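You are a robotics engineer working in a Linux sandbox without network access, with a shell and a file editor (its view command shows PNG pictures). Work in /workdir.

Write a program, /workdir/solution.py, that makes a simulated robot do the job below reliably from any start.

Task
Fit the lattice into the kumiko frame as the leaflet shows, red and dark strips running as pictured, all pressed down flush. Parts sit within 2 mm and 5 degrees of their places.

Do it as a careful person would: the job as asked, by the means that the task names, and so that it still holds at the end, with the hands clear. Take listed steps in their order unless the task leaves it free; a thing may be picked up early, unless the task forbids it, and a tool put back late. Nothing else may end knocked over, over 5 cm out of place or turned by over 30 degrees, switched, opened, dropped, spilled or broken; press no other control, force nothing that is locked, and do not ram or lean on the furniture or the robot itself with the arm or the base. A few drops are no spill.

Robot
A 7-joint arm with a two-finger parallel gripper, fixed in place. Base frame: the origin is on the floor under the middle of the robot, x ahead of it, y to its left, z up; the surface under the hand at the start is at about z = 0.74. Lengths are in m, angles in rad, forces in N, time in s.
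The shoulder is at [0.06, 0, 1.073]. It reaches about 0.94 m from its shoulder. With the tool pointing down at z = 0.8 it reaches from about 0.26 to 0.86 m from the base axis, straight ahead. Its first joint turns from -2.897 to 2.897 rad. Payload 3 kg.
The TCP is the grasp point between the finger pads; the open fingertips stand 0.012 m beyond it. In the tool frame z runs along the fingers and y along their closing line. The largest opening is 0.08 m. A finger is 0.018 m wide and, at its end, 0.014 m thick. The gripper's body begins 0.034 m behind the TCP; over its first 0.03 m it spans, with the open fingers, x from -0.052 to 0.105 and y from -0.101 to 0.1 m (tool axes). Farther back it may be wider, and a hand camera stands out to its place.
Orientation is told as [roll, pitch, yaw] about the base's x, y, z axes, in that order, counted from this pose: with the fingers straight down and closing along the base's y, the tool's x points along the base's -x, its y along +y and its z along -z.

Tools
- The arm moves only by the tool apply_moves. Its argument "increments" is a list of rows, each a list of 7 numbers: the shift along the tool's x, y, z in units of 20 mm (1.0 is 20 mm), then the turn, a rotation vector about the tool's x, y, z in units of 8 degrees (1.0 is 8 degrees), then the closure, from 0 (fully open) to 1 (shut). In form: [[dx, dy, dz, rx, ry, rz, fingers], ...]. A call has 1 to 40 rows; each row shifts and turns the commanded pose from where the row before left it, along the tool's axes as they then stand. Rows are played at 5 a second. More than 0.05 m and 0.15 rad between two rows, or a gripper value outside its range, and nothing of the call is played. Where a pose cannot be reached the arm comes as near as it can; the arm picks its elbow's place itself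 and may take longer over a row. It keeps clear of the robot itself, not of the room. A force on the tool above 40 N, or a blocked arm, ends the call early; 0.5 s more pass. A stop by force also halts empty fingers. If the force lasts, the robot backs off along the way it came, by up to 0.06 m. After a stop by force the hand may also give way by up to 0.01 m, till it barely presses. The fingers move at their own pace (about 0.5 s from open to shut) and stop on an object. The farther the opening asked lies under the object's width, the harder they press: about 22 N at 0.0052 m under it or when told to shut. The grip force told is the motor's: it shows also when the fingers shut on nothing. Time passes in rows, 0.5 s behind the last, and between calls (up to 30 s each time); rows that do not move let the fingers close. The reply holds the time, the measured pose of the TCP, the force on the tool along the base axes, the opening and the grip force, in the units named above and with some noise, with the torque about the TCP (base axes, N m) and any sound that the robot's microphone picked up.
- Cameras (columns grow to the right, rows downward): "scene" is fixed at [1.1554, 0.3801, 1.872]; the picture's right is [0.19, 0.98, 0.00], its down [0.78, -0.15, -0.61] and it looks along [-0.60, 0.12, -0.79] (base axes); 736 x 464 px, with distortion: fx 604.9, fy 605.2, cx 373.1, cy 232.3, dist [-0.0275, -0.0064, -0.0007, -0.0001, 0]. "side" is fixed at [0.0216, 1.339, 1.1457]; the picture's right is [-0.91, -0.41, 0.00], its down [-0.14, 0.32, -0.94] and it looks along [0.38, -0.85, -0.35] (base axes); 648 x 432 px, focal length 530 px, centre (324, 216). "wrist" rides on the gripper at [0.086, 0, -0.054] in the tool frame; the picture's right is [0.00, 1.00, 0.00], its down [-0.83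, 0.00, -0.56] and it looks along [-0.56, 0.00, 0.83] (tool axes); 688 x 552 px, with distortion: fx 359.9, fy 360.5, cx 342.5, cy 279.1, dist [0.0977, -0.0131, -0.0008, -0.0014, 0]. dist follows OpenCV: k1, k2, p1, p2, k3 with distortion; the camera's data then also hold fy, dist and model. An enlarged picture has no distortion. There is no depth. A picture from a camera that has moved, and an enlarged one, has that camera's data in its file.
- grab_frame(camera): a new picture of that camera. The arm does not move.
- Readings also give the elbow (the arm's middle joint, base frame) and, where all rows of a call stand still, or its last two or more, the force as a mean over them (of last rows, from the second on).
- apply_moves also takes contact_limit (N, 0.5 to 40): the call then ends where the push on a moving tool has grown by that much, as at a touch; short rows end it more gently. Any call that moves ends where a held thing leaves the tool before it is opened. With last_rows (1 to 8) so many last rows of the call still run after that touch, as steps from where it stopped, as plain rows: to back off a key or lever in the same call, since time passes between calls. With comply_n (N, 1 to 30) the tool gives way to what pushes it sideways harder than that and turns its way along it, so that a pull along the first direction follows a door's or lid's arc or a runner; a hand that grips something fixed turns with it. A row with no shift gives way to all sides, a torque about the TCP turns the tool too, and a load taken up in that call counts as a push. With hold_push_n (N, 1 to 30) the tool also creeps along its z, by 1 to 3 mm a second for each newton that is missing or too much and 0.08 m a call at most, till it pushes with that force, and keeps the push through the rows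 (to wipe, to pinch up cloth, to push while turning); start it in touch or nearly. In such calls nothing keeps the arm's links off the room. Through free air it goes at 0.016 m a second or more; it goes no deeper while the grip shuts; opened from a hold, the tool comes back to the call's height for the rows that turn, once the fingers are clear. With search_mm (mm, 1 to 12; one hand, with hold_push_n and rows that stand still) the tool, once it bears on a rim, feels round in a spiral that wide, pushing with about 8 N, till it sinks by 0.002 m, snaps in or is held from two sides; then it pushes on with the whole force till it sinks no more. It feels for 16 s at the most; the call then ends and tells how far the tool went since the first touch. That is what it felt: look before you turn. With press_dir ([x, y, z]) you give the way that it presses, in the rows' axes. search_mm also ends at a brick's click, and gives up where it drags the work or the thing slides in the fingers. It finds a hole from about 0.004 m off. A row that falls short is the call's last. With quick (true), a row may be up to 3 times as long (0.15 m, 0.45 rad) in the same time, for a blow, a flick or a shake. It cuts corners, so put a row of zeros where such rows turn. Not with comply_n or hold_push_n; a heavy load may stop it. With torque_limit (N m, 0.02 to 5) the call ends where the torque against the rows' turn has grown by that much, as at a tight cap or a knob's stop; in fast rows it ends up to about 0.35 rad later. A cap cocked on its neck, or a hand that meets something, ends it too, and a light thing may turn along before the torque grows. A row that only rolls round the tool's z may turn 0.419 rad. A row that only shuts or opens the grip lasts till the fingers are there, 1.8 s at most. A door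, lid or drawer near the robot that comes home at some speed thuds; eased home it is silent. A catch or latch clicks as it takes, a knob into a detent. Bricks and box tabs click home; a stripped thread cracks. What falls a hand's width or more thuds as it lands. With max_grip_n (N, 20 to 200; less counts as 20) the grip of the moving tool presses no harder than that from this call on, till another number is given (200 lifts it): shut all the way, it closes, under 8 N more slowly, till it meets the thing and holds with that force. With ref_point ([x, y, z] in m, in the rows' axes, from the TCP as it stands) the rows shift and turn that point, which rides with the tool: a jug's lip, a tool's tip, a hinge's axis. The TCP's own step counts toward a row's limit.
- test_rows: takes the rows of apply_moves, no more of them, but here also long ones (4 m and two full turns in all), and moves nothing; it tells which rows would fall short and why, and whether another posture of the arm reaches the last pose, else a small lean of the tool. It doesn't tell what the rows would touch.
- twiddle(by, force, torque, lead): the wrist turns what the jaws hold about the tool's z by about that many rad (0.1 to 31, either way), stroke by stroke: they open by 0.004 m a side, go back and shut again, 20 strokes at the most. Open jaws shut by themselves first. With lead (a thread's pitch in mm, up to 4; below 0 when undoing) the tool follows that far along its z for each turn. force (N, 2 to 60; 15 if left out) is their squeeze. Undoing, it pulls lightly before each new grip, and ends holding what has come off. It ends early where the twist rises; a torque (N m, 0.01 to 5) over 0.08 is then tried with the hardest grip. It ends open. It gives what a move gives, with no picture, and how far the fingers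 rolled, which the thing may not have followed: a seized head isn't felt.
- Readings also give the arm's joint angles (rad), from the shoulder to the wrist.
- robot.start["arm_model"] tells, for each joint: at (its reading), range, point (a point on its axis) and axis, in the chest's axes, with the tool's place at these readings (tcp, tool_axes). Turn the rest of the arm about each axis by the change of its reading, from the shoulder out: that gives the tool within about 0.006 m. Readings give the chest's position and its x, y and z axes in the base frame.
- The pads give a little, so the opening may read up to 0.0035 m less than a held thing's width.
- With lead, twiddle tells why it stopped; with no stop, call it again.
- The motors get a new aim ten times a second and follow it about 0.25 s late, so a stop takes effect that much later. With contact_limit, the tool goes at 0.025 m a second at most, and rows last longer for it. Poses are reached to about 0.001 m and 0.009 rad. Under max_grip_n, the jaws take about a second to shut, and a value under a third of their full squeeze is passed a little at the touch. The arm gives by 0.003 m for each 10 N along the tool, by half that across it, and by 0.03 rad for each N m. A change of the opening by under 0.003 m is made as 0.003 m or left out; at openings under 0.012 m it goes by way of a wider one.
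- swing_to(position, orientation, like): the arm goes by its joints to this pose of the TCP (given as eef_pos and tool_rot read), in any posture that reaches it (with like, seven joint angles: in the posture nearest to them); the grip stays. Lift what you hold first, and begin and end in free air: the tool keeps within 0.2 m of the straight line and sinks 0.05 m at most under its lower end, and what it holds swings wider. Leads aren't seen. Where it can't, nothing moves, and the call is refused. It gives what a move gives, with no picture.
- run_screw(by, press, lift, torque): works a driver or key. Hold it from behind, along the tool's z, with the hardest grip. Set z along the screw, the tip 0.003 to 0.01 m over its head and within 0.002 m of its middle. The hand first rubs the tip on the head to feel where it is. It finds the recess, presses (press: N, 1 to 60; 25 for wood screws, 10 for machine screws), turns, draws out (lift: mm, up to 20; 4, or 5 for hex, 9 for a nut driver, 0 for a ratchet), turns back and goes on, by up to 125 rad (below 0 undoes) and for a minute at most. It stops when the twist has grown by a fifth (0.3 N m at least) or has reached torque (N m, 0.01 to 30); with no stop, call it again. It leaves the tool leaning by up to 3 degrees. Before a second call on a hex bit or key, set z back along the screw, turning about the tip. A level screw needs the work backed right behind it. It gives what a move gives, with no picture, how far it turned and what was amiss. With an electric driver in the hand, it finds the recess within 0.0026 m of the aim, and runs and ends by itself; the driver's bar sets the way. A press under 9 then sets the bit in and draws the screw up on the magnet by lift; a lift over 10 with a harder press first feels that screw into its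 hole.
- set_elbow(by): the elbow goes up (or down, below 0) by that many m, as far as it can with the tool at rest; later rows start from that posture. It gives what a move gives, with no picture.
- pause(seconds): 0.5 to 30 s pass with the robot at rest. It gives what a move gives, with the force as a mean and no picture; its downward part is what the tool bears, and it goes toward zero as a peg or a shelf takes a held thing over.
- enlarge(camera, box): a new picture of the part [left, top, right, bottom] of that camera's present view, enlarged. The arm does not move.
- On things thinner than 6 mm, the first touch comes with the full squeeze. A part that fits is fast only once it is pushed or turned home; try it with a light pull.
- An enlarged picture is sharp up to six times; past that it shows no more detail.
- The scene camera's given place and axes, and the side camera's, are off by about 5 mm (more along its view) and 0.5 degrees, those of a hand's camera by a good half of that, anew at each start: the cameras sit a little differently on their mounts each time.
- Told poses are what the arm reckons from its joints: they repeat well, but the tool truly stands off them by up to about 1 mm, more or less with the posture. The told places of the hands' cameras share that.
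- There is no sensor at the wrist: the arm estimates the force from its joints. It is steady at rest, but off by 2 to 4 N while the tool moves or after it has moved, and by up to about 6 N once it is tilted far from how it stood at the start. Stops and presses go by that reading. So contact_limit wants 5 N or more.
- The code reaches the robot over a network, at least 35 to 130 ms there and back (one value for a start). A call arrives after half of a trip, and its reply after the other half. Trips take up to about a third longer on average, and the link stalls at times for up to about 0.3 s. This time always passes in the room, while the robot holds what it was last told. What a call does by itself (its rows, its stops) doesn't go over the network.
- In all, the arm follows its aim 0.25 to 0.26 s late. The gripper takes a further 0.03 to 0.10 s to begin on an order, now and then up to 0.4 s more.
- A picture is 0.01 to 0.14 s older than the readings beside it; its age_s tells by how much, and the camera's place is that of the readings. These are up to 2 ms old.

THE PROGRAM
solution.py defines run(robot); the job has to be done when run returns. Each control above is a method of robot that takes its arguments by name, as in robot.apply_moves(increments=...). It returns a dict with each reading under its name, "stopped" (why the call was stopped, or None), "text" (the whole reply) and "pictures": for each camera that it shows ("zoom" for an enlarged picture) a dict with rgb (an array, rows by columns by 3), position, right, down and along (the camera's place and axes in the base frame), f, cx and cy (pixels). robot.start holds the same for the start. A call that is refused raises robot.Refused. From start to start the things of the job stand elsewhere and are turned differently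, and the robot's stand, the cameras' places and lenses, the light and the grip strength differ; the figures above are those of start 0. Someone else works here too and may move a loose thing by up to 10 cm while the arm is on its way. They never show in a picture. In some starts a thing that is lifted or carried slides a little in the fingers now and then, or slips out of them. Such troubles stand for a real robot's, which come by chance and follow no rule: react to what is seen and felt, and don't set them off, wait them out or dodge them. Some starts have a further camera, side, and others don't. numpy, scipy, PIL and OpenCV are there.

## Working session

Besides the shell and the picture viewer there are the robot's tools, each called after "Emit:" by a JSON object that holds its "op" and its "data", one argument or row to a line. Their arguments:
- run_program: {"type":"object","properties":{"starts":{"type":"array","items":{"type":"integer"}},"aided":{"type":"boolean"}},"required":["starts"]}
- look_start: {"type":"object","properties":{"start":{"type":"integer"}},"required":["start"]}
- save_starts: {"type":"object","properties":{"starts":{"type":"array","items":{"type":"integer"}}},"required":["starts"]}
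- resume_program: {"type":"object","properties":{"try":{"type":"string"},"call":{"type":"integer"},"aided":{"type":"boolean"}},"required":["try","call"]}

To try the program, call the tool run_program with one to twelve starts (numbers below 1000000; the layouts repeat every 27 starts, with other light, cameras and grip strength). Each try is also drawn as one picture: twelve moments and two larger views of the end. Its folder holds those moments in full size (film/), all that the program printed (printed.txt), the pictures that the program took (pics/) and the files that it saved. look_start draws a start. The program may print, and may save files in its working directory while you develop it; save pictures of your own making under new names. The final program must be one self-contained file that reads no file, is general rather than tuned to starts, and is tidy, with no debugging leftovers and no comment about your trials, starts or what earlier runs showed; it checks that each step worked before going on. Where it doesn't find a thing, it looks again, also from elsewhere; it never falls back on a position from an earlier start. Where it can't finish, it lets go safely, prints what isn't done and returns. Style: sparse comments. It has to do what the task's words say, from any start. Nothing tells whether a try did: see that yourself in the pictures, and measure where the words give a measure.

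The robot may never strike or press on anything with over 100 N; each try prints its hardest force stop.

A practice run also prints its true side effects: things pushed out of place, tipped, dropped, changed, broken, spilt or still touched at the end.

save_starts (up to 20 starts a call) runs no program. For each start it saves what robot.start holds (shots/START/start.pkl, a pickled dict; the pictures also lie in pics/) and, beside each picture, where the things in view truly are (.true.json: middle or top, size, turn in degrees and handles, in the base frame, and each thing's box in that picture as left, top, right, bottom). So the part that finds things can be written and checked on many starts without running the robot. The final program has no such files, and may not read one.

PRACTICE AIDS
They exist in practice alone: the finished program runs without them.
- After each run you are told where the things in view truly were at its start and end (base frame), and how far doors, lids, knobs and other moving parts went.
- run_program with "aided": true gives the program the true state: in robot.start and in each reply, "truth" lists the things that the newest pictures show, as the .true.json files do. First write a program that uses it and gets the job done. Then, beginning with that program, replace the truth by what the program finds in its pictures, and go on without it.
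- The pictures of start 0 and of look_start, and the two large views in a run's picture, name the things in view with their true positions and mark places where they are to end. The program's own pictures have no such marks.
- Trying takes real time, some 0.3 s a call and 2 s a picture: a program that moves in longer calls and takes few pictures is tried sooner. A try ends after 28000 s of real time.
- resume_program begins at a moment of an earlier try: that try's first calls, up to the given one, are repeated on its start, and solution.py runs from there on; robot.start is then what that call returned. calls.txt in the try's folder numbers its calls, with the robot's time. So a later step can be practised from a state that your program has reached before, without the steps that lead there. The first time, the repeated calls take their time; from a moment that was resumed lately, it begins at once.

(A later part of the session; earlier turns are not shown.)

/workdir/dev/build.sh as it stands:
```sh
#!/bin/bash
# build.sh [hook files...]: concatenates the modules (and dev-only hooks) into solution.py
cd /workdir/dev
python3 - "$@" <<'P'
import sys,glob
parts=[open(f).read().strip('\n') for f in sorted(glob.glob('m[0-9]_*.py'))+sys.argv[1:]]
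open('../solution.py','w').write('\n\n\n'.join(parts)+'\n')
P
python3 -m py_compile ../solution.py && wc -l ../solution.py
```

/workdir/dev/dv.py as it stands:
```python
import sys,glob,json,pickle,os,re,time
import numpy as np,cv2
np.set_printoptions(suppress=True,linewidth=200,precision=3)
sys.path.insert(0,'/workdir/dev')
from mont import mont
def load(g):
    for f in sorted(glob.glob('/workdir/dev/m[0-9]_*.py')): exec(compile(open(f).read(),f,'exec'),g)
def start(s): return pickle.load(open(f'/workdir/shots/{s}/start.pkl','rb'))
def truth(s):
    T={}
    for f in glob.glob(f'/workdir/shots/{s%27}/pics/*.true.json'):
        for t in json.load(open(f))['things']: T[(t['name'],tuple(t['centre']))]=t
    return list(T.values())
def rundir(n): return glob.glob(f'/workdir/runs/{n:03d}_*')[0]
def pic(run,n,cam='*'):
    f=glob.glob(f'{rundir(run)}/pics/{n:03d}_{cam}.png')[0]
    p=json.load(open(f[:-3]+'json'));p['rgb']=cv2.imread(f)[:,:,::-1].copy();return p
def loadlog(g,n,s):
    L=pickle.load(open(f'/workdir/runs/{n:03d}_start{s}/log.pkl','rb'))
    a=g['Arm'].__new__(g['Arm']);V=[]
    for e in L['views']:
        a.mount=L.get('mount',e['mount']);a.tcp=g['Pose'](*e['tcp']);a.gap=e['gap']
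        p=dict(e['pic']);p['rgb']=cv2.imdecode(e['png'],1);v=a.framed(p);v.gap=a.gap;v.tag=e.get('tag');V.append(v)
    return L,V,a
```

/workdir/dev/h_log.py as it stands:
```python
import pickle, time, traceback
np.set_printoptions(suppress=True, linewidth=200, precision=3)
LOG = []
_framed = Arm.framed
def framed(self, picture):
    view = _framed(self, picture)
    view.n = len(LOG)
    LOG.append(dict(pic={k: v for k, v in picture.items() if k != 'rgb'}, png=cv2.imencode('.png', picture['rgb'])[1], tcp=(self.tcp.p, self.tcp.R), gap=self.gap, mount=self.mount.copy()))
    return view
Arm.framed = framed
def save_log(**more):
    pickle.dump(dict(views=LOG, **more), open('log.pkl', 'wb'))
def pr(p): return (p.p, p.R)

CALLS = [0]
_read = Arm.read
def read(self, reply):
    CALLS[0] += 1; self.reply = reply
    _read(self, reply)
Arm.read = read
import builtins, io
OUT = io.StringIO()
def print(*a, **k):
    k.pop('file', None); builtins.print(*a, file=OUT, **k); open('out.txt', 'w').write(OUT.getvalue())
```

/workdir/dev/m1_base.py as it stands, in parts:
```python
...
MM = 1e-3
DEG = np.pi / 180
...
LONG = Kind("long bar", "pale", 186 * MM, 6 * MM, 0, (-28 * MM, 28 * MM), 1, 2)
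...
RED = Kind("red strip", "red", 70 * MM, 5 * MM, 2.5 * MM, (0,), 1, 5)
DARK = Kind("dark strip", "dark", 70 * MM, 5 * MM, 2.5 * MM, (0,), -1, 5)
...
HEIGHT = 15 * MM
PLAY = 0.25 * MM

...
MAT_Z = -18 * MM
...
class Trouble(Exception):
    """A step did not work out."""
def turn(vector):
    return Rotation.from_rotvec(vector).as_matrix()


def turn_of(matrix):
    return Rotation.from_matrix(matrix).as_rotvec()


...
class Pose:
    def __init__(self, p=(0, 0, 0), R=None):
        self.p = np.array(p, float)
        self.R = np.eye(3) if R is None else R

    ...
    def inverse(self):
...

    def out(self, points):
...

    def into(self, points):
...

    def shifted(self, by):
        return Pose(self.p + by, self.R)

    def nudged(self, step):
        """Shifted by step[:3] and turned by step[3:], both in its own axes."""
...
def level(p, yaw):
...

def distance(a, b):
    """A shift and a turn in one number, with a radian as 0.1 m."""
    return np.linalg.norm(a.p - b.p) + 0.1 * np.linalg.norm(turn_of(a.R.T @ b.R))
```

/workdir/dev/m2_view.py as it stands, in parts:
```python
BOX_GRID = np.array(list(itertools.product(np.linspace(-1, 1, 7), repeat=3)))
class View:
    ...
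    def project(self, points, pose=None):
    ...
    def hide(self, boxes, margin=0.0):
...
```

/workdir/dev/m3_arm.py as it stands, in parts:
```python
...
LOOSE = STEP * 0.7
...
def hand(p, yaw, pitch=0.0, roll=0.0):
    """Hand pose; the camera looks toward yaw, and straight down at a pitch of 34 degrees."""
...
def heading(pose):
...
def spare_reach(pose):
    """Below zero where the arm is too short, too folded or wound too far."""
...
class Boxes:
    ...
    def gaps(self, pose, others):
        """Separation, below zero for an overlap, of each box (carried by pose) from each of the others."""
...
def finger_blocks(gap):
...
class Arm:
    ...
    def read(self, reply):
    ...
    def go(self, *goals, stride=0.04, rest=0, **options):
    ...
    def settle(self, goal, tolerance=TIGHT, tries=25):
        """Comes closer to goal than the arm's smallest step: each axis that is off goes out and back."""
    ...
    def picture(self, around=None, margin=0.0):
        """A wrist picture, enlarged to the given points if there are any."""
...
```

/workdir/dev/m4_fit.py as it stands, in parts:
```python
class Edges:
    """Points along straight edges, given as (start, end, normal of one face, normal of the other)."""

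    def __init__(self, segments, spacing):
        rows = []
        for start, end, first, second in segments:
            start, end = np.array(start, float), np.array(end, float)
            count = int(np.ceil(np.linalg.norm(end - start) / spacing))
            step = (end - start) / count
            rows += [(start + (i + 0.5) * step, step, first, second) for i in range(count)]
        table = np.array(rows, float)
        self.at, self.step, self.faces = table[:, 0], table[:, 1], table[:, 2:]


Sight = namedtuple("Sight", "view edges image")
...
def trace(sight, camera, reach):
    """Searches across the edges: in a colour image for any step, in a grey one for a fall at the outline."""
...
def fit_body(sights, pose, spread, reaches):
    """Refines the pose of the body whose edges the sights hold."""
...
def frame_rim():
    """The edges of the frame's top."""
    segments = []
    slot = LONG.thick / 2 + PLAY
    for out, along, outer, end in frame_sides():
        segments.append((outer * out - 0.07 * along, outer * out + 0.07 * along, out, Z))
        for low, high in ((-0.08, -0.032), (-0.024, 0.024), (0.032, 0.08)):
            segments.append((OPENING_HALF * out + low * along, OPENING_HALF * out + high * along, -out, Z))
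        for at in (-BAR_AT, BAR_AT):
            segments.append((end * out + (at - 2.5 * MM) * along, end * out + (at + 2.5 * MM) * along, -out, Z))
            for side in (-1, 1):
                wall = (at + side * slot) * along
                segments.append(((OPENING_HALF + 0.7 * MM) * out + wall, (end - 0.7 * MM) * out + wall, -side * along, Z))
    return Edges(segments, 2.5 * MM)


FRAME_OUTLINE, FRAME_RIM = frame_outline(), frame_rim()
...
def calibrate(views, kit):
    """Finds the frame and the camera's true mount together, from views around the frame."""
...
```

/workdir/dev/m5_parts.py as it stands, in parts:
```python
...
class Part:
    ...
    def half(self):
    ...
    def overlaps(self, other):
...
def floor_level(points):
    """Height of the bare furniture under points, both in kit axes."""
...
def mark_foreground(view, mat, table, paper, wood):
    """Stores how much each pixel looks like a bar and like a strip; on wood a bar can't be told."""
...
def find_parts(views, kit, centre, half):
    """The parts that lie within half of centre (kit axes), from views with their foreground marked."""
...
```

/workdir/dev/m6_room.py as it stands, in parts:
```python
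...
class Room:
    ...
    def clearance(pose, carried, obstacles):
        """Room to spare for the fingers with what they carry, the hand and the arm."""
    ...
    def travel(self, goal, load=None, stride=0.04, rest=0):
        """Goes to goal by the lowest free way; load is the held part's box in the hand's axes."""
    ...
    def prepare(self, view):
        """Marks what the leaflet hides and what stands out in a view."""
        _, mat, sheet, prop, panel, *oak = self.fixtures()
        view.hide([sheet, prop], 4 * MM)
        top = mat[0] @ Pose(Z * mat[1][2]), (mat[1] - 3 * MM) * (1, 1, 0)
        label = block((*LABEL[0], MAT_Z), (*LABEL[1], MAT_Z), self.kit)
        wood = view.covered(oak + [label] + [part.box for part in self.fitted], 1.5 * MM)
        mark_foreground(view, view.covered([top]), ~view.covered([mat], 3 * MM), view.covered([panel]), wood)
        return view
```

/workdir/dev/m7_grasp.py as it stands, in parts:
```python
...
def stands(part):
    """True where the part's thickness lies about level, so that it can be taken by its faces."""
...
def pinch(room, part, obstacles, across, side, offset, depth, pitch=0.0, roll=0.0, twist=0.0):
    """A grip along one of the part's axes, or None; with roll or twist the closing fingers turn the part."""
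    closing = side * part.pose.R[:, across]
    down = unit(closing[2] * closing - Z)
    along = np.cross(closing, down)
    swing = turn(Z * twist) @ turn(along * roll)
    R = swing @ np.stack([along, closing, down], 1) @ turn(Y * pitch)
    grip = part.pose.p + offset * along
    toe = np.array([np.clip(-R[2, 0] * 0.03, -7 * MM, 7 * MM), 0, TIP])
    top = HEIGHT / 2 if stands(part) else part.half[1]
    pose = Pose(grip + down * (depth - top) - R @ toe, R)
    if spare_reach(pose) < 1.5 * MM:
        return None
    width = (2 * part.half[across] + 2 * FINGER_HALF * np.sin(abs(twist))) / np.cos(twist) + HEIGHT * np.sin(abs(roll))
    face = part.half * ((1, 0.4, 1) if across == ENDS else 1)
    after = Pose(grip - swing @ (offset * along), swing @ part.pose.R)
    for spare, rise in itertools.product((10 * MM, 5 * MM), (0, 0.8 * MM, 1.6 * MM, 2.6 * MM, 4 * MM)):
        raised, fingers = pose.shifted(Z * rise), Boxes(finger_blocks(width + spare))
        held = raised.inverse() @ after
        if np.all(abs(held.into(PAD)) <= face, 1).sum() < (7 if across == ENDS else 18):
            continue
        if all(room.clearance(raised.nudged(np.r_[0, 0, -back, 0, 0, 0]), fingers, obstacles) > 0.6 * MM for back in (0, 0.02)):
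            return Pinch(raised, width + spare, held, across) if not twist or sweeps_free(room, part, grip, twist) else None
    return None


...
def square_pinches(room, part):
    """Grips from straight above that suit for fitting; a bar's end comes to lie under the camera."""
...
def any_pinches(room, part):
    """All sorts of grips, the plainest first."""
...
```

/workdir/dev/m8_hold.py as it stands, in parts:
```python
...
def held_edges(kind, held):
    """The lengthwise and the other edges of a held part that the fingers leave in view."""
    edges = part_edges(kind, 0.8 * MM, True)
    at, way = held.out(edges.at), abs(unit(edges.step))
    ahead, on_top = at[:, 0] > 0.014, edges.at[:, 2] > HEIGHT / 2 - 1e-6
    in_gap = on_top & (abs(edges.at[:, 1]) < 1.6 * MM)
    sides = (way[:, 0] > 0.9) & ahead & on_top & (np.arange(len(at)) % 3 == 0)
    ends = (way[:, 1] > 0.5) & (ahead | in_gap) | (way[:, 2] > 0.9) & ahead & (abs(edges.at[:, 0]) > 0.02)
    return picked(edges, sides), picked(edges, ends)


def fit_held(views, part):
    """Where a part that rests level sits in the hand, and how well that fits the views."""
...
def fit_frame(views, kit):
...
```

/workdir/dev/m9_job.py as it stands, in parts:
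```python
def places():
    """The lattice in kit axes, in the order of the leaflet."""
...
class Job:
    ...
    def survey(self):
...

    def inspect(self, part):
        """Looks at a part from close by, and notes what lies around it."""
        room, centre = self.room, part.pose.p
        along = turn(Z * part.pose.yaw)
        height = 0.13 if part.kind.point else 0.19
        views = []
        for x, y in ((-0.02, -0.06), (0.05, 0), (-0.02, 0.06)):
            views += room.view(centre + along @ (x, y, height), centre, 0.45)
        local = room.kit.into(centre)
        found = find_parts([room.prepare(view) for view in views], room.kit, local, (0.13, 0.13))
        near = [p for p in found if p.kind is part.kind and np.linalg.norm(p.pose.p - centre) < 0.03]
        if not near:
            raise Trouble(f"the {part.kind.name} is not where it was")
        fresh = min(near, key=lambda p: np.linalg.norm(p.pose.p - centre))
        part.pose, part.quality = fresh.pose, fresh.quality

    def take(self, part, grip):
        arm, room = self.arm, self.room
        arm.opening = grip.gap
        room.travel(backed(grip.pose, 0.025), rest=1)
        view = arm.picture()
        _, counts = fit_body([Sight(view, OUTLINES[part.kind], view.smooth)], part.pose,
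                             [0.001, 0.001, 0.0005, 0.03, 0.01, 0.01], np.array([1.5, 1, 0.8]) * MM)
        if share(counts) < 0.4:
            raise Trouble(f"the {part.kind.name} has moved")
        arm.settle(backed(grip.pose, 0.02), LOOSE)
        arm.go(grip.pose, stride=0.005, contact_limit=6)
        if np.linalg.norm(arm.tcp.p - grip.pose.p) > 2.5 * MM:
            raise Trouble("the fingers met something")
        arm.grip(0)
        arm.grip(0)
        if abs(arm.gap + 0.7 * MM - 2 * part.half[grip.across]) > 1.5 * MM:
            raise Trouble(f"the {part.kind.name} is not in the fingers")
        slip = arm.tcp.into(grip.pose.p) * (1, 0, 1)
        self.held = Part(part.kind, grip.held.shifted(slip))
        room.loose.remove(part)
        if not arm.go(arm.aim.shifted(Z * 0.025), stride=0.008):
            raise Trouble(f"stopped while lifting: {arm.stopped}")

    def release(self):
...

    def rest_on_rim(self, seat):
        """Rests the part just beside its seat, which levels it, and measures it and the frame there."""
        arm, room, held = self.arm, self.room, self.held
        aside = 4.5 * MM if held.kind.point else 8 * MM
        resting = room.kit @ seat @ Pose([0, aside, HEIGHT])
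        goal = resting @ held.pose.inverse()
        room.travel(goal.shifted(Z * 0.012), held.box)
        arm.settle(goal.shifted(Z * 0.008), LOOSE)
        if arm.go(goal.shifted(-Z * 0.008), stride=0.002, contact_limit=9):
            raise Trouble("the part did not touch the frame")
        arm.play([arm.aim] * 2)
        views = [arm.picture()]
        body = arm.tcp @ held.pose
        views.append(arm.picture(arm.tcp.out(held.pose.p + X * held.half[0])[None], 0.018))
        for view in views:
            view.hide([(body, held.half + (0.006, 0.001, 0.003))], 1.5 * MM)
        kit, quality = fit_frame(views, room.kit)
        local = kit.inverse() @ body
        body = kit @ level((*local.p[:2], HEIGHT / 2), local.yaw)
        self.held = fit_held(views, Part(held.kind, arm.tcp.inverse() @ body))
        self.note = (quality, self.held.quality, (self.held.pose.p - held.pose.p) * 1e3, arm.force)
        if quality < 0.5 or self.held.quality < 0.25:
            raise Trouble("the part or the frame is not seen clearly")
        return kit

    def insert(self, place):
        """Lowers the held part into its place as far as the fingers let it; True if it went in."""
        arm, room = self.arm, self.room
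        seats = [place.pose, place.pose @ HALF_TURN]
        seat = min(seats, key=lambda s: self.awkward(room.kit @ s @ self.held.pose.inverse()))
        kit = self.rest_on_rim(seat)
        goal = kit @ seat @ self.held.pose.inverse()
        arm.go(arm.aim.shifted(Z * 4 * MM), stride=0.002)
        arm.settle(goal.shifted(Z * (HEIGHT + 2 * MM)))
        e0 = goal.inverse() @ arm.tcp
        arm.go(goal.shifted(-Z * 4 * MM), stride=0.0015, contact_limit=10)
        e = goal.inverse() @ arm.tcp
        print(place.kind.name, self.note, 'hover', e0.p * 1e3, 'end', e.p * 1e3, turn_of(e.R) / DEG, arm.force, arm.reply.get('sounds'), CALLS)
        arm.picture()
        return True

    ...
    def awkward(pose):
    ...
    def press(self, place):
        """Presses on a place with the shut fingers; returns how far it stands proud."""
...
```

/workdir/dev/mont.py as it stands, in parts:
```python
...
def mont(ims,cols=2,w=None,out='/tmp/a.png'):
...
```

View /tmp/a.png

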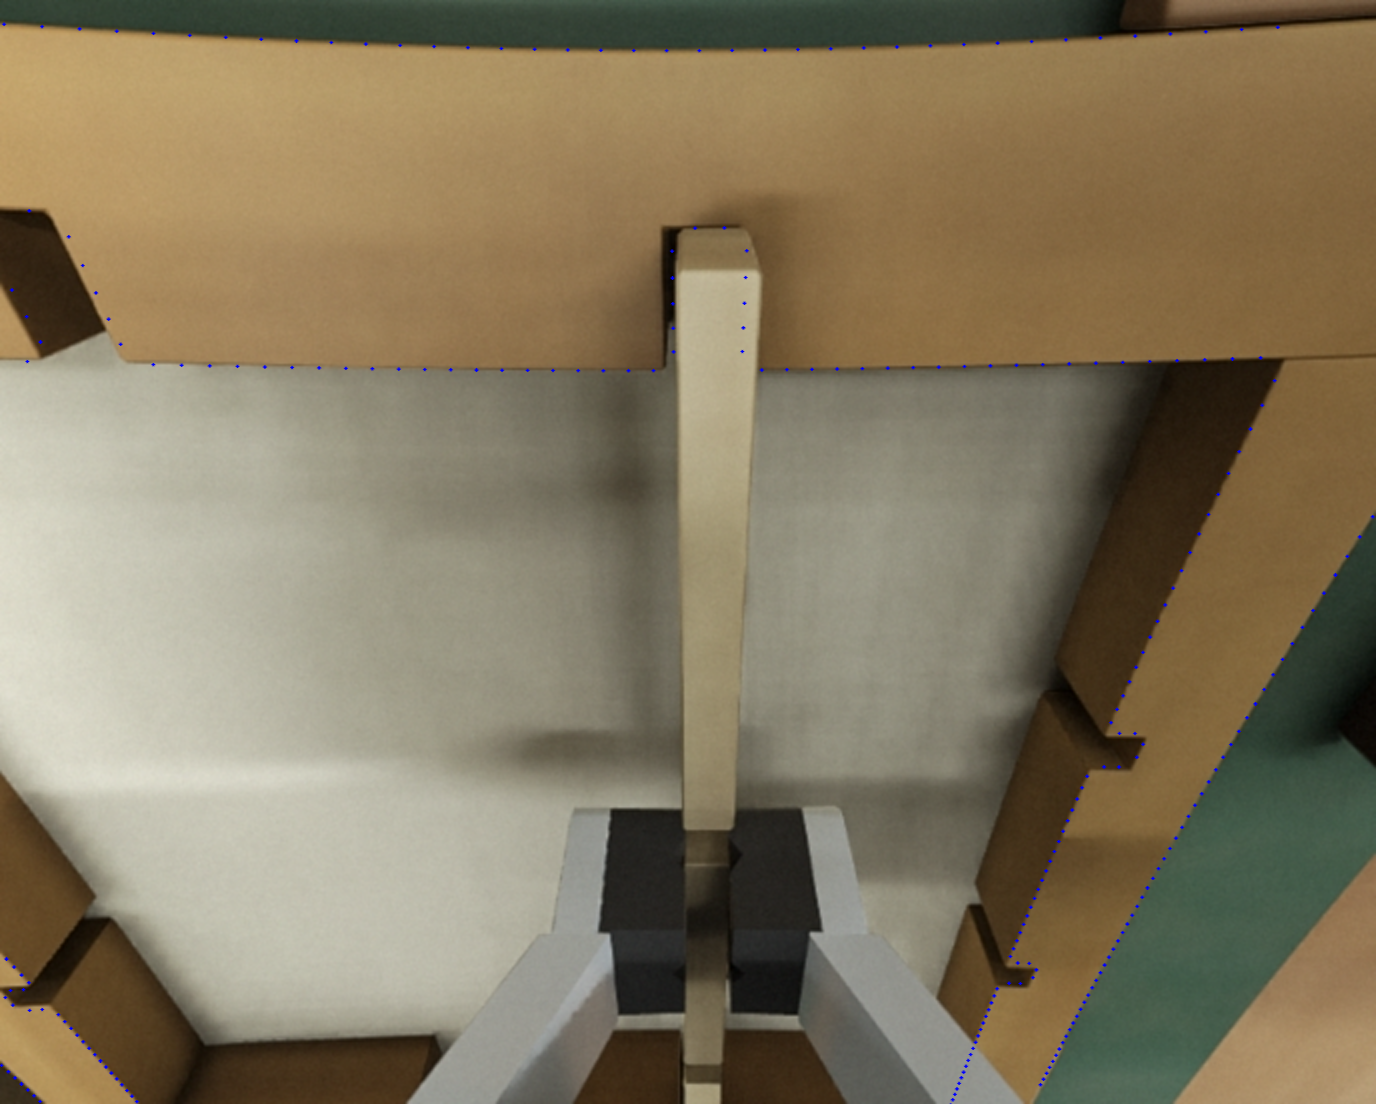

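```bash
cd /workdir/dev; cat > /tmp/v.py <<'E'
import sys; sys.path.insert(0,'/workdir/dev')
from dv import *
load(globals())
sets=[]
for n,s in [(10,29),(10,30),(10,53),(10,36),(10,43),(10,49),(10,51),(10,48),(9,18),(9,10)]:
    L,V,a=loadlog(globals(),n,s);sets+=[(v,Pose(*L['kit'])) for v in V[1:5]]
E0=frame_rim()
u,v_,_=abs(E0.at).T;f=abs(E0.faces[:,0]);inward=(E0.faces[:,0]*E0.at).sum(1)<0
cls=np.select([u>.104,v_>.096,(abs(u-.081)<1e-5),(abs(v_-.081)<1e-5),(u>.093),(v_>.086),u>.081,v_>.081],range(8))
names='outU outV inU inV endL endS wallL wallS'.split()
A=[];B=[];W=[];nv=len(sets);C=[];SIL=[]
for i,(v,kit) in enumerate(sets):
    k,c=fit_body([Sight(v,E0,v.smooth)],kit,[.002,.002,.001,.003,.003,.01],np.array([2,1.2,.8,.6])*MM)
    cam=k.inverse()@v.pose;t=trace(Sight(v,E0,v.smooth),cam,.8*MM)
    idx=[np.argmin(np.linalg.norm(E0.at-p,axis=1)) for p in t.at];n1=E0.faces[idx,0];cl=cls[idx]
    m=lambda P,c:((v.project(P,c)-t.found)*t.normal).sum(1)
    m0=m(t.at,cam);J=np.zeros((len(m0),6*nv+18))
    for j in range(6): J[:,6*i+j]=(m(t.at,k.nudged(np.eye(6)[j]*1e-5).inverse()@v.pose)-m0)/1e-2
    dn=(m(t.at+n1*1e-5,cam)-m0)/1e-2;dz=(m(t.at+Z*1e-5,cam)-m0)/1e-2
    sil=((cam.p-t.at)*n1).sum(1)<0
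    for j in range(8): J[:,6*nv+j]=dn*(cl==j)*sil;J[:,6*nv+8+j]=dn*(cl==j)*~sil
    A.append(J);B.append(m0);C.append(cl+8*~sil)
A=np.vstack(A);B=np.concatenate(B);C=np.concatenate(C);w=np.ones(len(B))
pri=np.r_[np.tile([1,1,.7,2,2,3],nv),[.5]*18]**-2.
for _ in range(8):
    x=-np.linalg.solve(A.T@(A*w[:,None])/.09+np.diag(pri),A.T@(w*B)/.09);r=B+A@x;w=1/(1+(r/.5)**2)**2
for j in range(16): print(names[j%8],'sil' if j<8 else 'crease',(C==j).sum(),'%.3f'%x[6*nv+j],'mad px %.2f'%np.median(abs(r[C==j])))
E
python3 /tmp/v.py
```

```text
outU sil 3511 -0.120 mad px 0.09
outV sil 4098 -0.093 mad px 0.08
inU sil 97 -0.337 mad px 0.46
inV sil 51 -0.165 mad px 0.17
endL sil 0 -0.000 mad px nan
endS sil 0 -0.000 mad px nan
wallL sil 732 0.025 mad px 0.08
wallS sil 316 0.045 mad px 0.09
outU crease 0 -0.000 mad px nan
outV crease 0 -0.000 mad px nan
inU crease 4217 -0.115 mad px 0.07
inV crease 4365 -0.131 mad px 0.08
endL crease 279 -0.014 mad px 0.09
endS crease 315 -0.029 mad px 0.07
wallL crease 760 -0.043 mad px 0.09
wallS crease 320 -0.033 mad px 0.12
numpy/_core/fromnumeric.py:3860: RuntimeWarning: Mean of empty slice.
  return _methods._mean(a, axis=axis, dtype=dtype,
numpy/_core/_methods.py:144: RuntimeWarning: invalid value encountered in scalar divide
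  ret = ret.dtype.type(ret / rcount)
```

```bash
cd /workdir/dev; python3 - <<'E'
s=open('m1_base.py').read()
s=s.replace("PLAY = 0.25 * MM","PLAY = 0.15 * MM\nROUNDING = 0.12 * MM").replace("\n\n\n\n\ndef distance","\n\n\ndef distance")
open('m1_base.py','w').write(s)
s=open('m4_fit.py').read()
s=s.replace("def __init__(self, segments, spacing):","def __init__(self, segments, spacing, fewest=1):")
s=s.replace("count = int(np.ceil(np.linalg.norm(end - start) / spacing))","count = max(int(np.ceil(np.linalg.norm(end - start) / spacing)), fewest)")
s=s.replace("""        self.at, self.step, self.faces = table[:, 0], table[:, 1], table[:, 2:]
""","""        self.step, self.faces = table[:, 1], table[:, 2:]
        self.at = table[:, 0] - ROUNDING * self.faces.sum(1) * (1 - self.faces.prod(1).sum(1, keepdims=True))
""")
s=s.replace("return Edges(segments, 2.5 * MM)","return Edges(segments, 6 * MM, 5)")
open('m4_fit.py','w').write(s)
s=open('m8_hold.py').read()
s=s.replace("HEIGHT / 2 - 1e-6","HEIGHT / 2 - 0.3 * MM")
open('m8_hold.py','w').write(s)
E
cat > /tmp/v.py <<'E'
import sys; sys.path.insert(0,'/workdir/dev')
from dv import *
load(globals())
for n in (11,12,13,14,15):
    L,V,a=loadlog(globals(),n,19);kit0,m,q=calibrate(V[:5],Pose(*L['kit']));print(n,kit0.p*1e3,turn_of(kit0.R)/DEG,m*1e3,round(q,2))
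for v in V: v.pose=v.told.nudged(m)
ims=[]
for views in (V[-3:-1],V[-3:-2],V[-1:]):
    held=Part(LONG,Pose([-.0185,0,.0112],turn(Y*np.pi)));tcp=views[0].tcp;body=tcp@held.pose
    for view in views: view.hide([(body, held.half + (0.006, 0.001, 0.003))], 1.5 * MM)
    kit,q=fit_frame(views,kit0);local=kit.inverse()@body;body=kit@level((*local.p[:2],HEIGHT/2),local.yaw)
    h=fit_held(views,Part(LONG,tcp.inverse()@body));e=kit.inverse()@tcp@h.pose
    print((kit0.inverse()@kit).p*1e3,turn_of(kit0.R.T@kit.R)*1e3,'%.2f'%q,'held',h.pose.p*1e3,turn_of(h.pose.R@turn(Y*np.pi))/DEG,'%.2f'%h.quality,'inkit',e.p*1e3,e.yaw/DEG)
    v=views[-1];im=v.rgb[:,:,::-1].copy()
    for P,c in [((tcp@h.pose).out(E.at),(255,0,0)) for E in held_edges(LONG,h.pose)]+[(kit.out(FRAME_RIM.at),(0,0,255))]:
        for u in v.project(P): cv2.circle(im,tuple(np.round(u*8).astype(int)),6,c,-1,cv2.LINE_AA,3)
    ims.append(im[100:400,150:450] if v is V[-2] else cv2.resize(im[80:230,270:420],None,fx=2,fy=2))
mont(ims,3,450)
E
rm -f /tmp/a.png; python3 /tmp/v.py
```

```text
11 [ 665.725 -116.084  766.919] [ -0.025  -0.039 -90.005] [-2.33  -2.68   4.318  3.26  -1.833  2.378] 0.99
12 [ 665.662 -116.062  766.6  ] [ -0.019  -0.065 -89.976] [-2.323 -2.867  4.7    2.959 -1.815  1.913] 0.98
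13 [ 665.718 -115.989  766.819] [  0.001  -0.073 -90.002] [-2.267 -2.831  4.475  2.764 -1.968  2.353] 0.98
14 [ 665.685 -116.055  766.764] [ -0.034  -0.025 -90.044] [-2.194 -2.708  4.483  3.409 -2.435  2.967] 0.99
15 [ 665.743 -115.918  766.757] [ -0.038  -0.013 -89.908] [-2.676 -3.03   4.419  2.402 -0.064  1.837] 0.99
[-0.316 -0.152  0.058] [ 0.195 -1.449  1.727] 0.98 held [-17.958  -1.017  10.736] [-0.01  -0.003 -0.024] 0.82 inkit [ -0.339 -35.042   7.511] 179.72974037344397
[-0.344 -0.168  0.075] [ 0.599 -1.999  1.945] 0.97 held [-17.984  -0.961  10.761] [ 0.031 -0.032 -0.044] 0.90 inkit [ -0.34  -35.078   7.484] 179.73749321509945
[-0.101 -0.128  0.053] [ 0.213 -0.575  0.618] 1.00 held [-17.783  -0.839  10.715] [-0.003 -0.162 -0.031] 0.89 inkit [  0.285 -28.917   7.501] -179.969911479144
```

View /tmp/a.png

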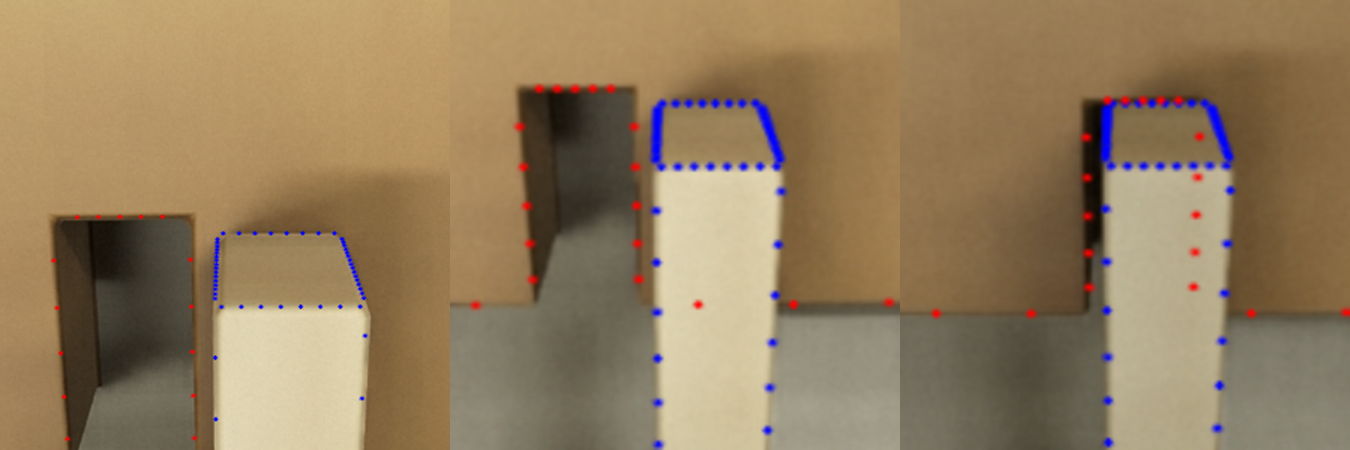

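```bash
cd /workdir/dev; python3 - <<'E'
s=open('m9_job.py').read()
a=s.index("    def inspect(self, part):");b=s.index("    def take(self")
s=s[:a]+'''    def inspect(self, part):
        """Looks at a part from close by and notes what lies around it; returns the part as it is now."""
        room, centre = self.room, part.pose.p
        along = turn(Z * part.pose.yaw)
        height = 0.13 if part.kind.point else 0.19
        views = []
        for x, y in ((-0.02, -0.06), (0.05, 0), (-0.02, 0.06)):
            views += room.view(centre + along @ (x, y, height), centre, 0.45)
        found = find_parts([room.prepare(view) for view in views], room.kit, room.kit.into(centre), (0.13, 0.13))
        found = [p for p in found if np.linalg.norm(p.pose.p - centre) < 0.1]
        room.loose = found + [p for p in room.loose if p is not part and not any(p.overlaps(new) for new in found)]
        same = [p for p in found if p.kind is part.kind]
        if not same:
            raise Trouble(f"the {part.kind.name} is not where it was")
        return min(same, key=lambda p: np.linalg.norm(p.pose.p - centre))

'''+s[b:]
a=s.index("    def rest_on_rim(self")
s=s[:a]+'''    def can_set_down(self, pose, obstacles):
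        goal = pose @ self.held.pose.inverse()
        fingers = Boxes(finger_blocks(self.arm.gap + 8 * MM))
        return spare_reach(goal) > 5 * MM and self.room.clearance(goal.shifted(Z * MM), fingers, obstacles) > 0.5 * MM

    def free_spot(self):
        """A place on the mat where the held part can be put and then be gripped squarely."""
        room, held = self.room, self.held
        obstacles, now = room.obstacles(), self.arm.tcp @ held.pose
        roll = round(np.arctan2(now.R[2, 1], now.R[2, 2]) / (90 * DEG)) * 90 * DEG
        rise = HEIGHT / 2 if stands(Part(held.kind, now)) else held.half[1]
        yaws = now.yaw - room.kit.yaw + np.arange(-6, 6) * 30 * DEG
        spots = [room.kit @ level((u, v, MAT_Z + rise), yaw) @ Pose(R=turn(X * roll))
                 for u, v, yaw in itertools.product(np.arange(-0.36, 0.37, 0.03), np.arange(-0.13, 0.12, 0.03), yaws)]
        for margin in (0.03, 0.015, 0.006):
            zone = Boxes([(Pose(Z * 0.005), (held.half[0] + margin / 2, 0.012 + margin, 0.003))])
            for spot in sorted(spots, key=lambda spot: distance(spot, now)):
                flat, part = level(spot.p, spot.yaw), Part(held.kind, spot)
                corners = room.kit.into(flat.out(BOX_GRID[::6] * (held.half + 0.008)))
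                if (floor_level(corners) == MAT_Z).all() and zone.gaps(flat, obstacles).min() > 0 \\
                        and self.can_set_down(spot, obstacles) and any(
                            spare_reach(grip.pose) > 0.015 and room.clearance(grip.pose, zone, obstacles) > -1
                            for grip in square_pinches(room, Part(held.kind, level(spot.p, spot.yaw)))):
                    return spot
        raise Trouble("no free spot on the mat")

    def set_down(self, pose):
        arm, room, held = self.arm, self.room, self.held
        goal = pose @ held.pose.inverse()
        room.travel(goal.shifted(Z * 0.02), held.box)
        arm.settle(goal.shifted(Z * 0.012), LOOSE)
        arm.go(goal.shifted(-Z * 0.005), stride=0.002, contact_limit=6)
        if arm.tcp.p[2] > goal.p[2] + 5 * MM:
            raise Trouble("something lies where the part was to go")
        self.release()
        room.loose.append(Part(held.kind, pose))

    def fetch(self, kind):
        """Gets a part of this kind into the fingers, upright and gripped squarely."""
        room = self.room
        for _ in range(8):
            parts = [part for part in room.loose if part.kind is kind]
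            part = self.inspect(min(parts, key=lambda p: (not square_pinches(room, p), p.tilt)))
            grips = square_pinches(room, part)
            if grips:
                return self.take(part, min(grips, key=lambda grip: self.awkward(grip.pose)))
            grip = next(any_pinches(room, part), None)
            if grip is None:
                raise Trouble(f"no way to grip the {kind.name}")
            print('stage', kind.name, grip.pose.dbg)
            self.take(part, grip)
            self.set_down(self.free_spot())

'''+s[a:]
s=s.replace("""        arm.picture()
        return True
""","""        arm.picture()
        return e.p[2] > -7 * MM
""")
s=s.replace("self.note = (quality, self.held.quality, (self.held.pose.p - held.pose.p) * 1e3, arm.force)","self.note = '%.2f %.2f %s' % (quality, self.held.quality, np.round((self.held.pose.p - held.pose.p) * 1e3, 1))")
s=s.replace("""'hover', e0.p * 1e3, 'end', e.p * 1e3, turn_of(e.R) / DEG, arm.force, arm.reply.get('sounds'), CALLS)""","""'hover', np.round(e0.p * 1e3, 2), 'end', np.round(e.p * 1e3, 2), [arm.reply[k] for k in arm.reply if 'sound' in k], CALLS, len(LOG))""")
open('m9_job.py','w').write(s)
s=open('m7_grasp.py').read()
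s=s.replace("2.6 * MM, 4 * MM)","2.6 * MM, 4 * MM, 5.5 * MM)")
open('m7_grasp.py','w').write(s)
s=open('m6_room.py').read()
s=s.replace("""        mark_foreground(view,""","""        view.hide([part.box for part in self.fitted if part.kind.point], 1 * MM)
        mark_foreground(view,""")
open('m6_room.py','w').write(s)
E
cat > h_run.py <<'E'
def run(robot):
    job = Job(robot); room, arm = job.room, job.arm
    try:
        job.survey()
        for place in places():
            job.fetch(place.kind)
            for _ in range(4):
                if job.insert(place): break
                arm.go(arm.aim.shifted(Z * .015), stride=.004)
            else: raise Trouble('no fit')
            job.release()
            job.press(place)
            room.fitted.append(Part(place.kind, room.kit @ place.pose))
        room.travel(hand(room.kit.p + Z * .13, heading(arm.aim), 20 * DEG)); arm.picture()
    except Exception:
        print(traceback.format_exc())
    save_log(kit=pr(room.kit), leaflet=pr(room.leaflet), mount=arm.mount)
E
./build.sh h_log.py h_run.py
```

```text
1322 ../solution.py
```

Emit:
{"op": "run_program", "data": {
  "starts": [19],
  "aided": true
}}

```text
start 19: the program ran to its end; ended at 684 s after 531 calls; force stops 0; side effects: kumiko dark is still touched; picture: runs/016_start19/film.png
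truly, at the start (base frame, m): long lattice bar middle [0.802, 0.037, 0.756], turned 78.0 degrees; short lattice bar middle [0.666, -0.303, 0.756], turned -16.0 degrees; long lattice bar middle [0.745, 0.14, 0.756], turned -91.0 degrees; short lattice bar middle [0.739, -0.446, 0.756], turned 74.0 degrees; red padauk strip middle [0.69, 0.075, 0.756], turned -86.0 degrees; dark walnut strip middle [0.557, -0.365, 0.756], turned 5.0 degrees; red padauk strip middle [0.666, 0.219, 0.756], turned 52.0 degrees; dark walnut strip middle [0.523, -0.427, 0.756], turned 65.0 degrees; red padauk strip middle [0.615, 0.229, 0.756], turned -101.0 degrees; dark walnut strip middle [0.533, -0.163, 0.756], turned -92.0 degrees; red padauk strip middle [0.564, 0.05, 0.756], turned -169.0 degrees; dark walnut strip middle [0.666, -0.5, 0.756], turned -43.0 degrees; red padauk strip middle [0.632, 0.148, 0.756], turned 159.0 degrees; dark walnut strip middle [0.644, -0.392, 0.756], turned 163.0 degrees; oak kumiko frame middle [0.665, -0.115, 0.758], turned -90.0 degrees; kumiko kit board middle [0.675, -0.115, 0.748], turned -90.0 degrees
truly, at the end (base frame, m): long lattice bar middle [0.693, -0.115, 0.759], turned 90.0 degrees; short lattice bar middle [0.665, -0.087, 0.759], turned 0.0 degrees; long lattice bar middle [0.637, -0.115, 0.759], turned -90.0 degrees; short lattice bar middle [0.665, -0.143, 0.759], turned 0.0 degrees; red padauk strip middle [0.722, -0.171, 0.759], turned 135.0 degrees; dark walnut strip middle [0.721, -0.171, 0.759], turned 45.0 degrees; red padauk strip middle [0.721, -0.059, 0.759], turned 45.0 degrees; dark walnut strip middle [0.523, -0.427, 0.756], turned 65.0 degrees; red padauk strip middle [0.666, -0.115, 0.759], turned 135.0 degrees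; dark walnut strip middle [0.665, -0.115, 0.759], turned -135.0 degrees; red padauk strip middle [0.61, -0.171, 0.759], turned -135.0 degrees; dark walnut strip middle [0.666, -0.5, 0.756], turned -43.0 degrees; red padauk strip middle [0.609, -0.059, 0.759], turned 135.0 degrees; dark walnut strip middle [0.719, -0.057, 0.787], turned 135.0 degrees; oak kumiko frame middle [0.665, -0.115, 0.758], turned -90.0 degrees; kumiko kit board middle [0.675, -0.115, 0.748], turned -90.0 degrees
```

```bash
cd /workdir/dev; cat ../runs/016_start19/out.txt
```

```text
long bar 0.95 0.79 [-0.6 -0.7 -0.6] hover [ -0.1    0.12 -16.85] end [ 0.19 -0.33 -0.05] [] [38] 18
   press 0.15 [-0.5  1.6  4.3] None
stage long bar (1, 1, np.float64(0.0), np.float64(0.0), np.float64(0.3141592653589793), np.float64(0.0))
long bar 0.94 0.79 [-0.1 -0.7 -0.1] hover [ -0.    -0.14 -16.92] end [-0.41  0.02 -0.02] [] [84] 29
   press 0.23 [0.9 1.1 1.8] None
short bar 0.88 0.75 [-0.3 -0.7 -0.4] hover [  0.08  -0.13 -16.79] end [ 0.06 -0.11 -6.89] [] [116] 36
   press 0.16 [-1.1  1.2  4.7] None
stage short bar (1, 1, np.float64(0.0), np.float64(0.0), np.float64(0.15707963267948966), np.float64(0.0))
short bar 0.86 0.88 [-1.1 -0.6 -0.3] hover [ -0.17   0.12 -16.81] end [-0.81 -0.09  0.09] [] [155] 47
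   press 0.22 [0.1 1.3 2.3] None
red strip 0.90 0.89 [-1.6  0.1 -0.6] hover [  0.05  -0.01 -16.93] end [-0.58  0.23  0.37] [] [182] 54
   press 0.34 [1.7 1.3 0.7] None
red strip 0.89 0.92 [-1.8 -0.1 -0.4] hover [ -0.09  -0.03 -16.88] end [-0.73  0.4   0.12] [] [209] 61
   press 0.08 [-1.5  1.7  3.5] None
red strip 0.87 0.76 [ 0.4 -0.8 -1.2] hover [ -0.18  -0.16 -17.28] end [ 0.07 -0.22  0.02] [] [243] 68
   press -0.15 [1.3 0.5 0.9] None
red strip 0.80 0.91 [ 0.3  0.2 -0.3] hover [  0.09  -0.   -16.66] end [-0.1   0.   -0.16] [] [268] 75
   press 0.4 [0.1 0.5 1.6] None
red strip 0.79 0.89 [ 0.3 -0.7 -0.9] hover [  0.18   0.01 -16.48] end [-0.59 -0.1  -0.08] [] [294] 82
   press 0.02 [0.5 1.1 1.9] None
dark strip 0.84 0.73 [-1.3 -0.8 -0.1] hover [  0.05  -0.17 -16.77] end [-0.34  0.05 -6.27] [] [322] 89
   press 0.34 [0.7 0.1 0.7] None
dark strip 0.79 0.77 [ 0.6 -0.7 -0.5] hover [  0.08  -0.   -16.76] end [-0.22 -0.38 -6.36] [] [347] 96
   press -0.12 [-1.   1.   1.1] None
dark strip 0.89 0.49 [-4.5  0.2 -0.5] hover [ -0.09  -0.14 -16.9 ] end [ -0.72   0.07 -14.2 ] [] [378] 103
dark strip 0.83 0.50 [-2.5  0.7  0.3] hover [  0.01  -0.14 -16.9 ] end [ -0.41   0.43 -14.4 ] [] [389] 106
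dark strip 0.93 0.53 [ 1.6 -0.4  0. ] hover [ -0.22   0.13 -17.01] end [ -0.56   0.19 -14.21] [] [403] 109
dark strip 0.93 0.58 [ 2.  -0.2  0.1] hover [ -0.08   0.1  -16.52] end [ -0.76   0.5  -13.41] [] [417] 112
Traceback (most recent call last):
  File "solution.py", line 1315, in run
    else: raise Trouble('no fit')
          ^^^^^^^^^^^^^^^^^^^^^^^
<run_path>.Trouble: no fit
```

```bash
cd /workdir/dev; cat > /tmp/v.py <<'E'
import sys; sys.path.insert(0,'/workdir/dev')
from dv import *
load(globals())
L,V,a=loadlog(globals(),16,19)
mont([V[i].rgb[:,:,::-1] for i in (59,86,87,100,101,111)],3,460)
E
rm -f /tmp/a.png; python3 /tmp/v.py
```

```text
(no output)
```

View /tmp/a.png

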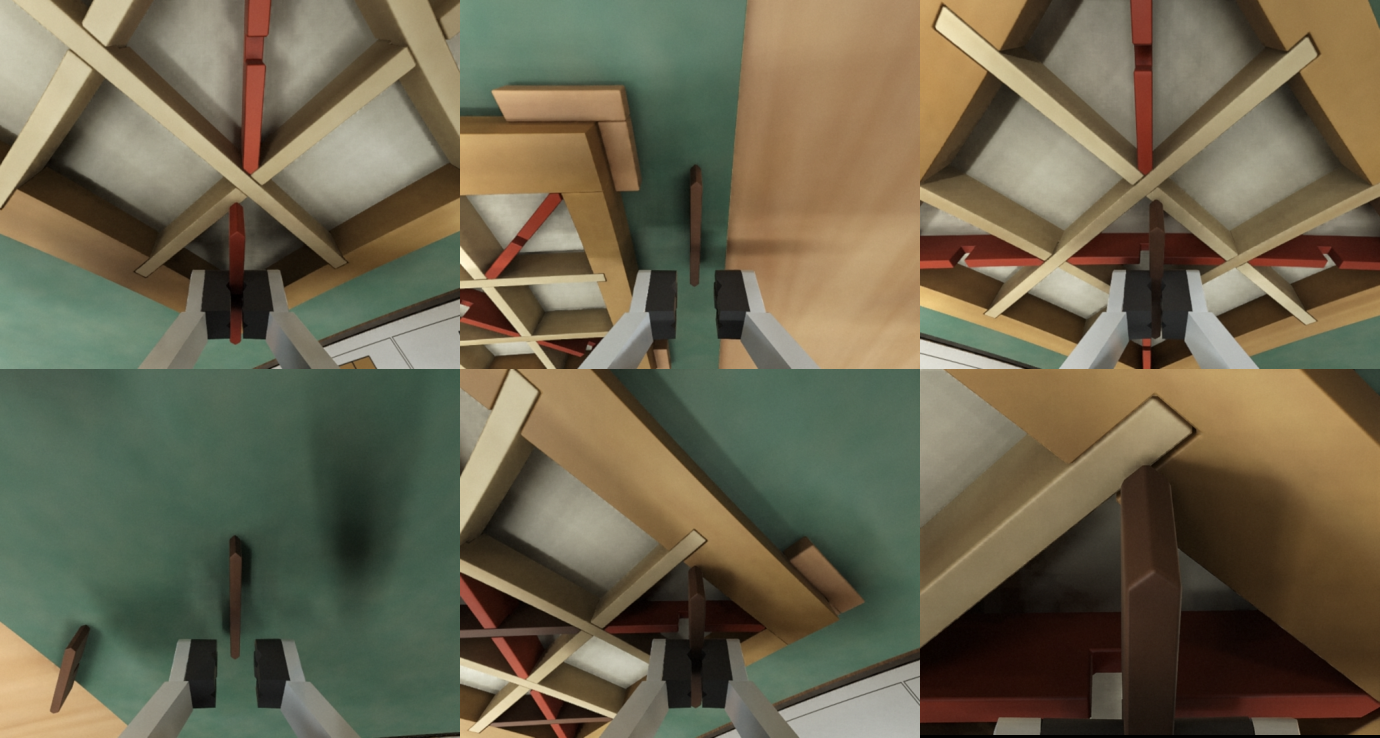

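```bash
cd /workdir/dev; cat > /tmp/v.py <<'E'
import sys; sys.path.insert(0,'/workdir/dev')
from dv import *
load(globals())
L,V,a=loadlog(globals(),16,19);kit0=Pose(*L['kit'])
ims=[]
for i,kind in ((59,RED),(87,DARK),(101,DARK),(110,DARK)):
    views=V[i:i+2]
    held=Part(kind,Pose([0,0,.011 if kind is RED else .014],turn(Y*np.pi)));tcp=views[0].tcp;body=tcp@held.pose
    for view in views: view.hide([(body, held.half + (0.006, 0.001, 0.003))], 1.5 * MM)
    kit,q=fit_frame(views,kit0);local=kit.inverse()@body;body=kit@level((*local.p[:2],HEIGHT/2),local.yaw)
    h=fit_held(views,Part(kind,tcp.inverse()@body));e=kit.inverse()@tcp@h.pose
    print((kit0.inverse()@kit).p*1e3,turn_of(kit0.R.T@kit.R)*1e3,'%.2f'%q,'held',h.pose.p*1e3,turn_of(h.pose.R@turn(Y*np.pi))/DEG,'%.2f'%h.quality,'inkit',e.p*1e3,e.yaw/DEG)
    v=views[-1];im=(255*np.clip(v.rgb[:,:,::-1]/150,0,1)**.6).astype(np.uint8)
    c=v.project((tcp@h.pose).out([.034,0,0])).astype(int);x0,y0=c[0]-85,max(c[1]-150,0)
    im=cv2.resize(im[y0:y0+330,x0:x0+170],None,fx=2,fy=2,interpolation=cv2.INTER_CUBIC)
    for P,c in [((tcp@h.pose).out(E.at),(255,255,0)) for E in held_edges(kind,h.pose)]:
        for u in v.project(P): cv2.circle(im,tuple(np.round(((u-(x0,y0))*2+.5)*8).astype(int)),8,c,-1,cv2.LINE_AA,3)
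    ims.append(im)
mont(ims,4)
E
rm -f /tmp/a.png; python3 /tmp/v.py
```

```text
[-0.386 -0.4    0.577] [0.433 1.219 2.646] 0.89 held [-1.497 -0.082 10.959] [ 0.161 -0.008  0.001] 0.92 inkit [60.414 54.407  7.488] 44.77317264324851Traceback (most recent call last):
  File "/tmp/v.py", line 15, in <module>
    im=cv2.resize(im[y0:y0+330,x0:x0+170],None,fx=2,fy=2,interpolation=cv2.INTER_CUBIC)
cv2.error: OpenCV(4.12.0) /io/opencv/modules/imgproc/src/resize.cpp:4208: error: (-215:Assertion failed) !ssize.empty() in function 'resize'
```

View /tmp/a.png

```text
The path /tmp/a.png does not exist. Please provide a valid path.
```

```bash
cd /workdir/dev; sed -i 's/(tcp@h.pose).out(\[.034,0,0\])/(tcp@h.pose).out([.034*np.sign(h.pose.R[0,0]),0,0])/' /tmp/v.py; rm -f /tmp/a.png; python3 /tmp/v.py
```

```text
[-0.386 -0.4    0.577] [0.433 1.219 2.646] 0.89 held [-1.497 -0.082 10.959] [ 0.161 -0.008  0.001] 0.92 inkit [60.414 54.407  7.488] 44.77317264324851
[-0.217  0.37   0.249] [1.113 1.185 0.096] 0.84 held [-1.697 -0.754 13.627] [-0.358  0.116  0.003] 0.73 inkit [-3.396 -2.328  7.473] 135.21473281233287
[ 0.065 -0.18   0.362] [-1.153  1.502  0.011] 0.89 held [-4.74   0.16  12.875] [-0.061  0.185 -0.008] 0.51 inkit [-55.863  63.503   7.511] 44.58850038723928
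[0.188 0.112 0.245] [3.835 1.037 5.303] 0.86 held [-4.813  0.369 12.957] [ 0.252  0.244 -0.007] 0.60 inkit [-59.739  58.221   7.505] 44.80143476113501
```

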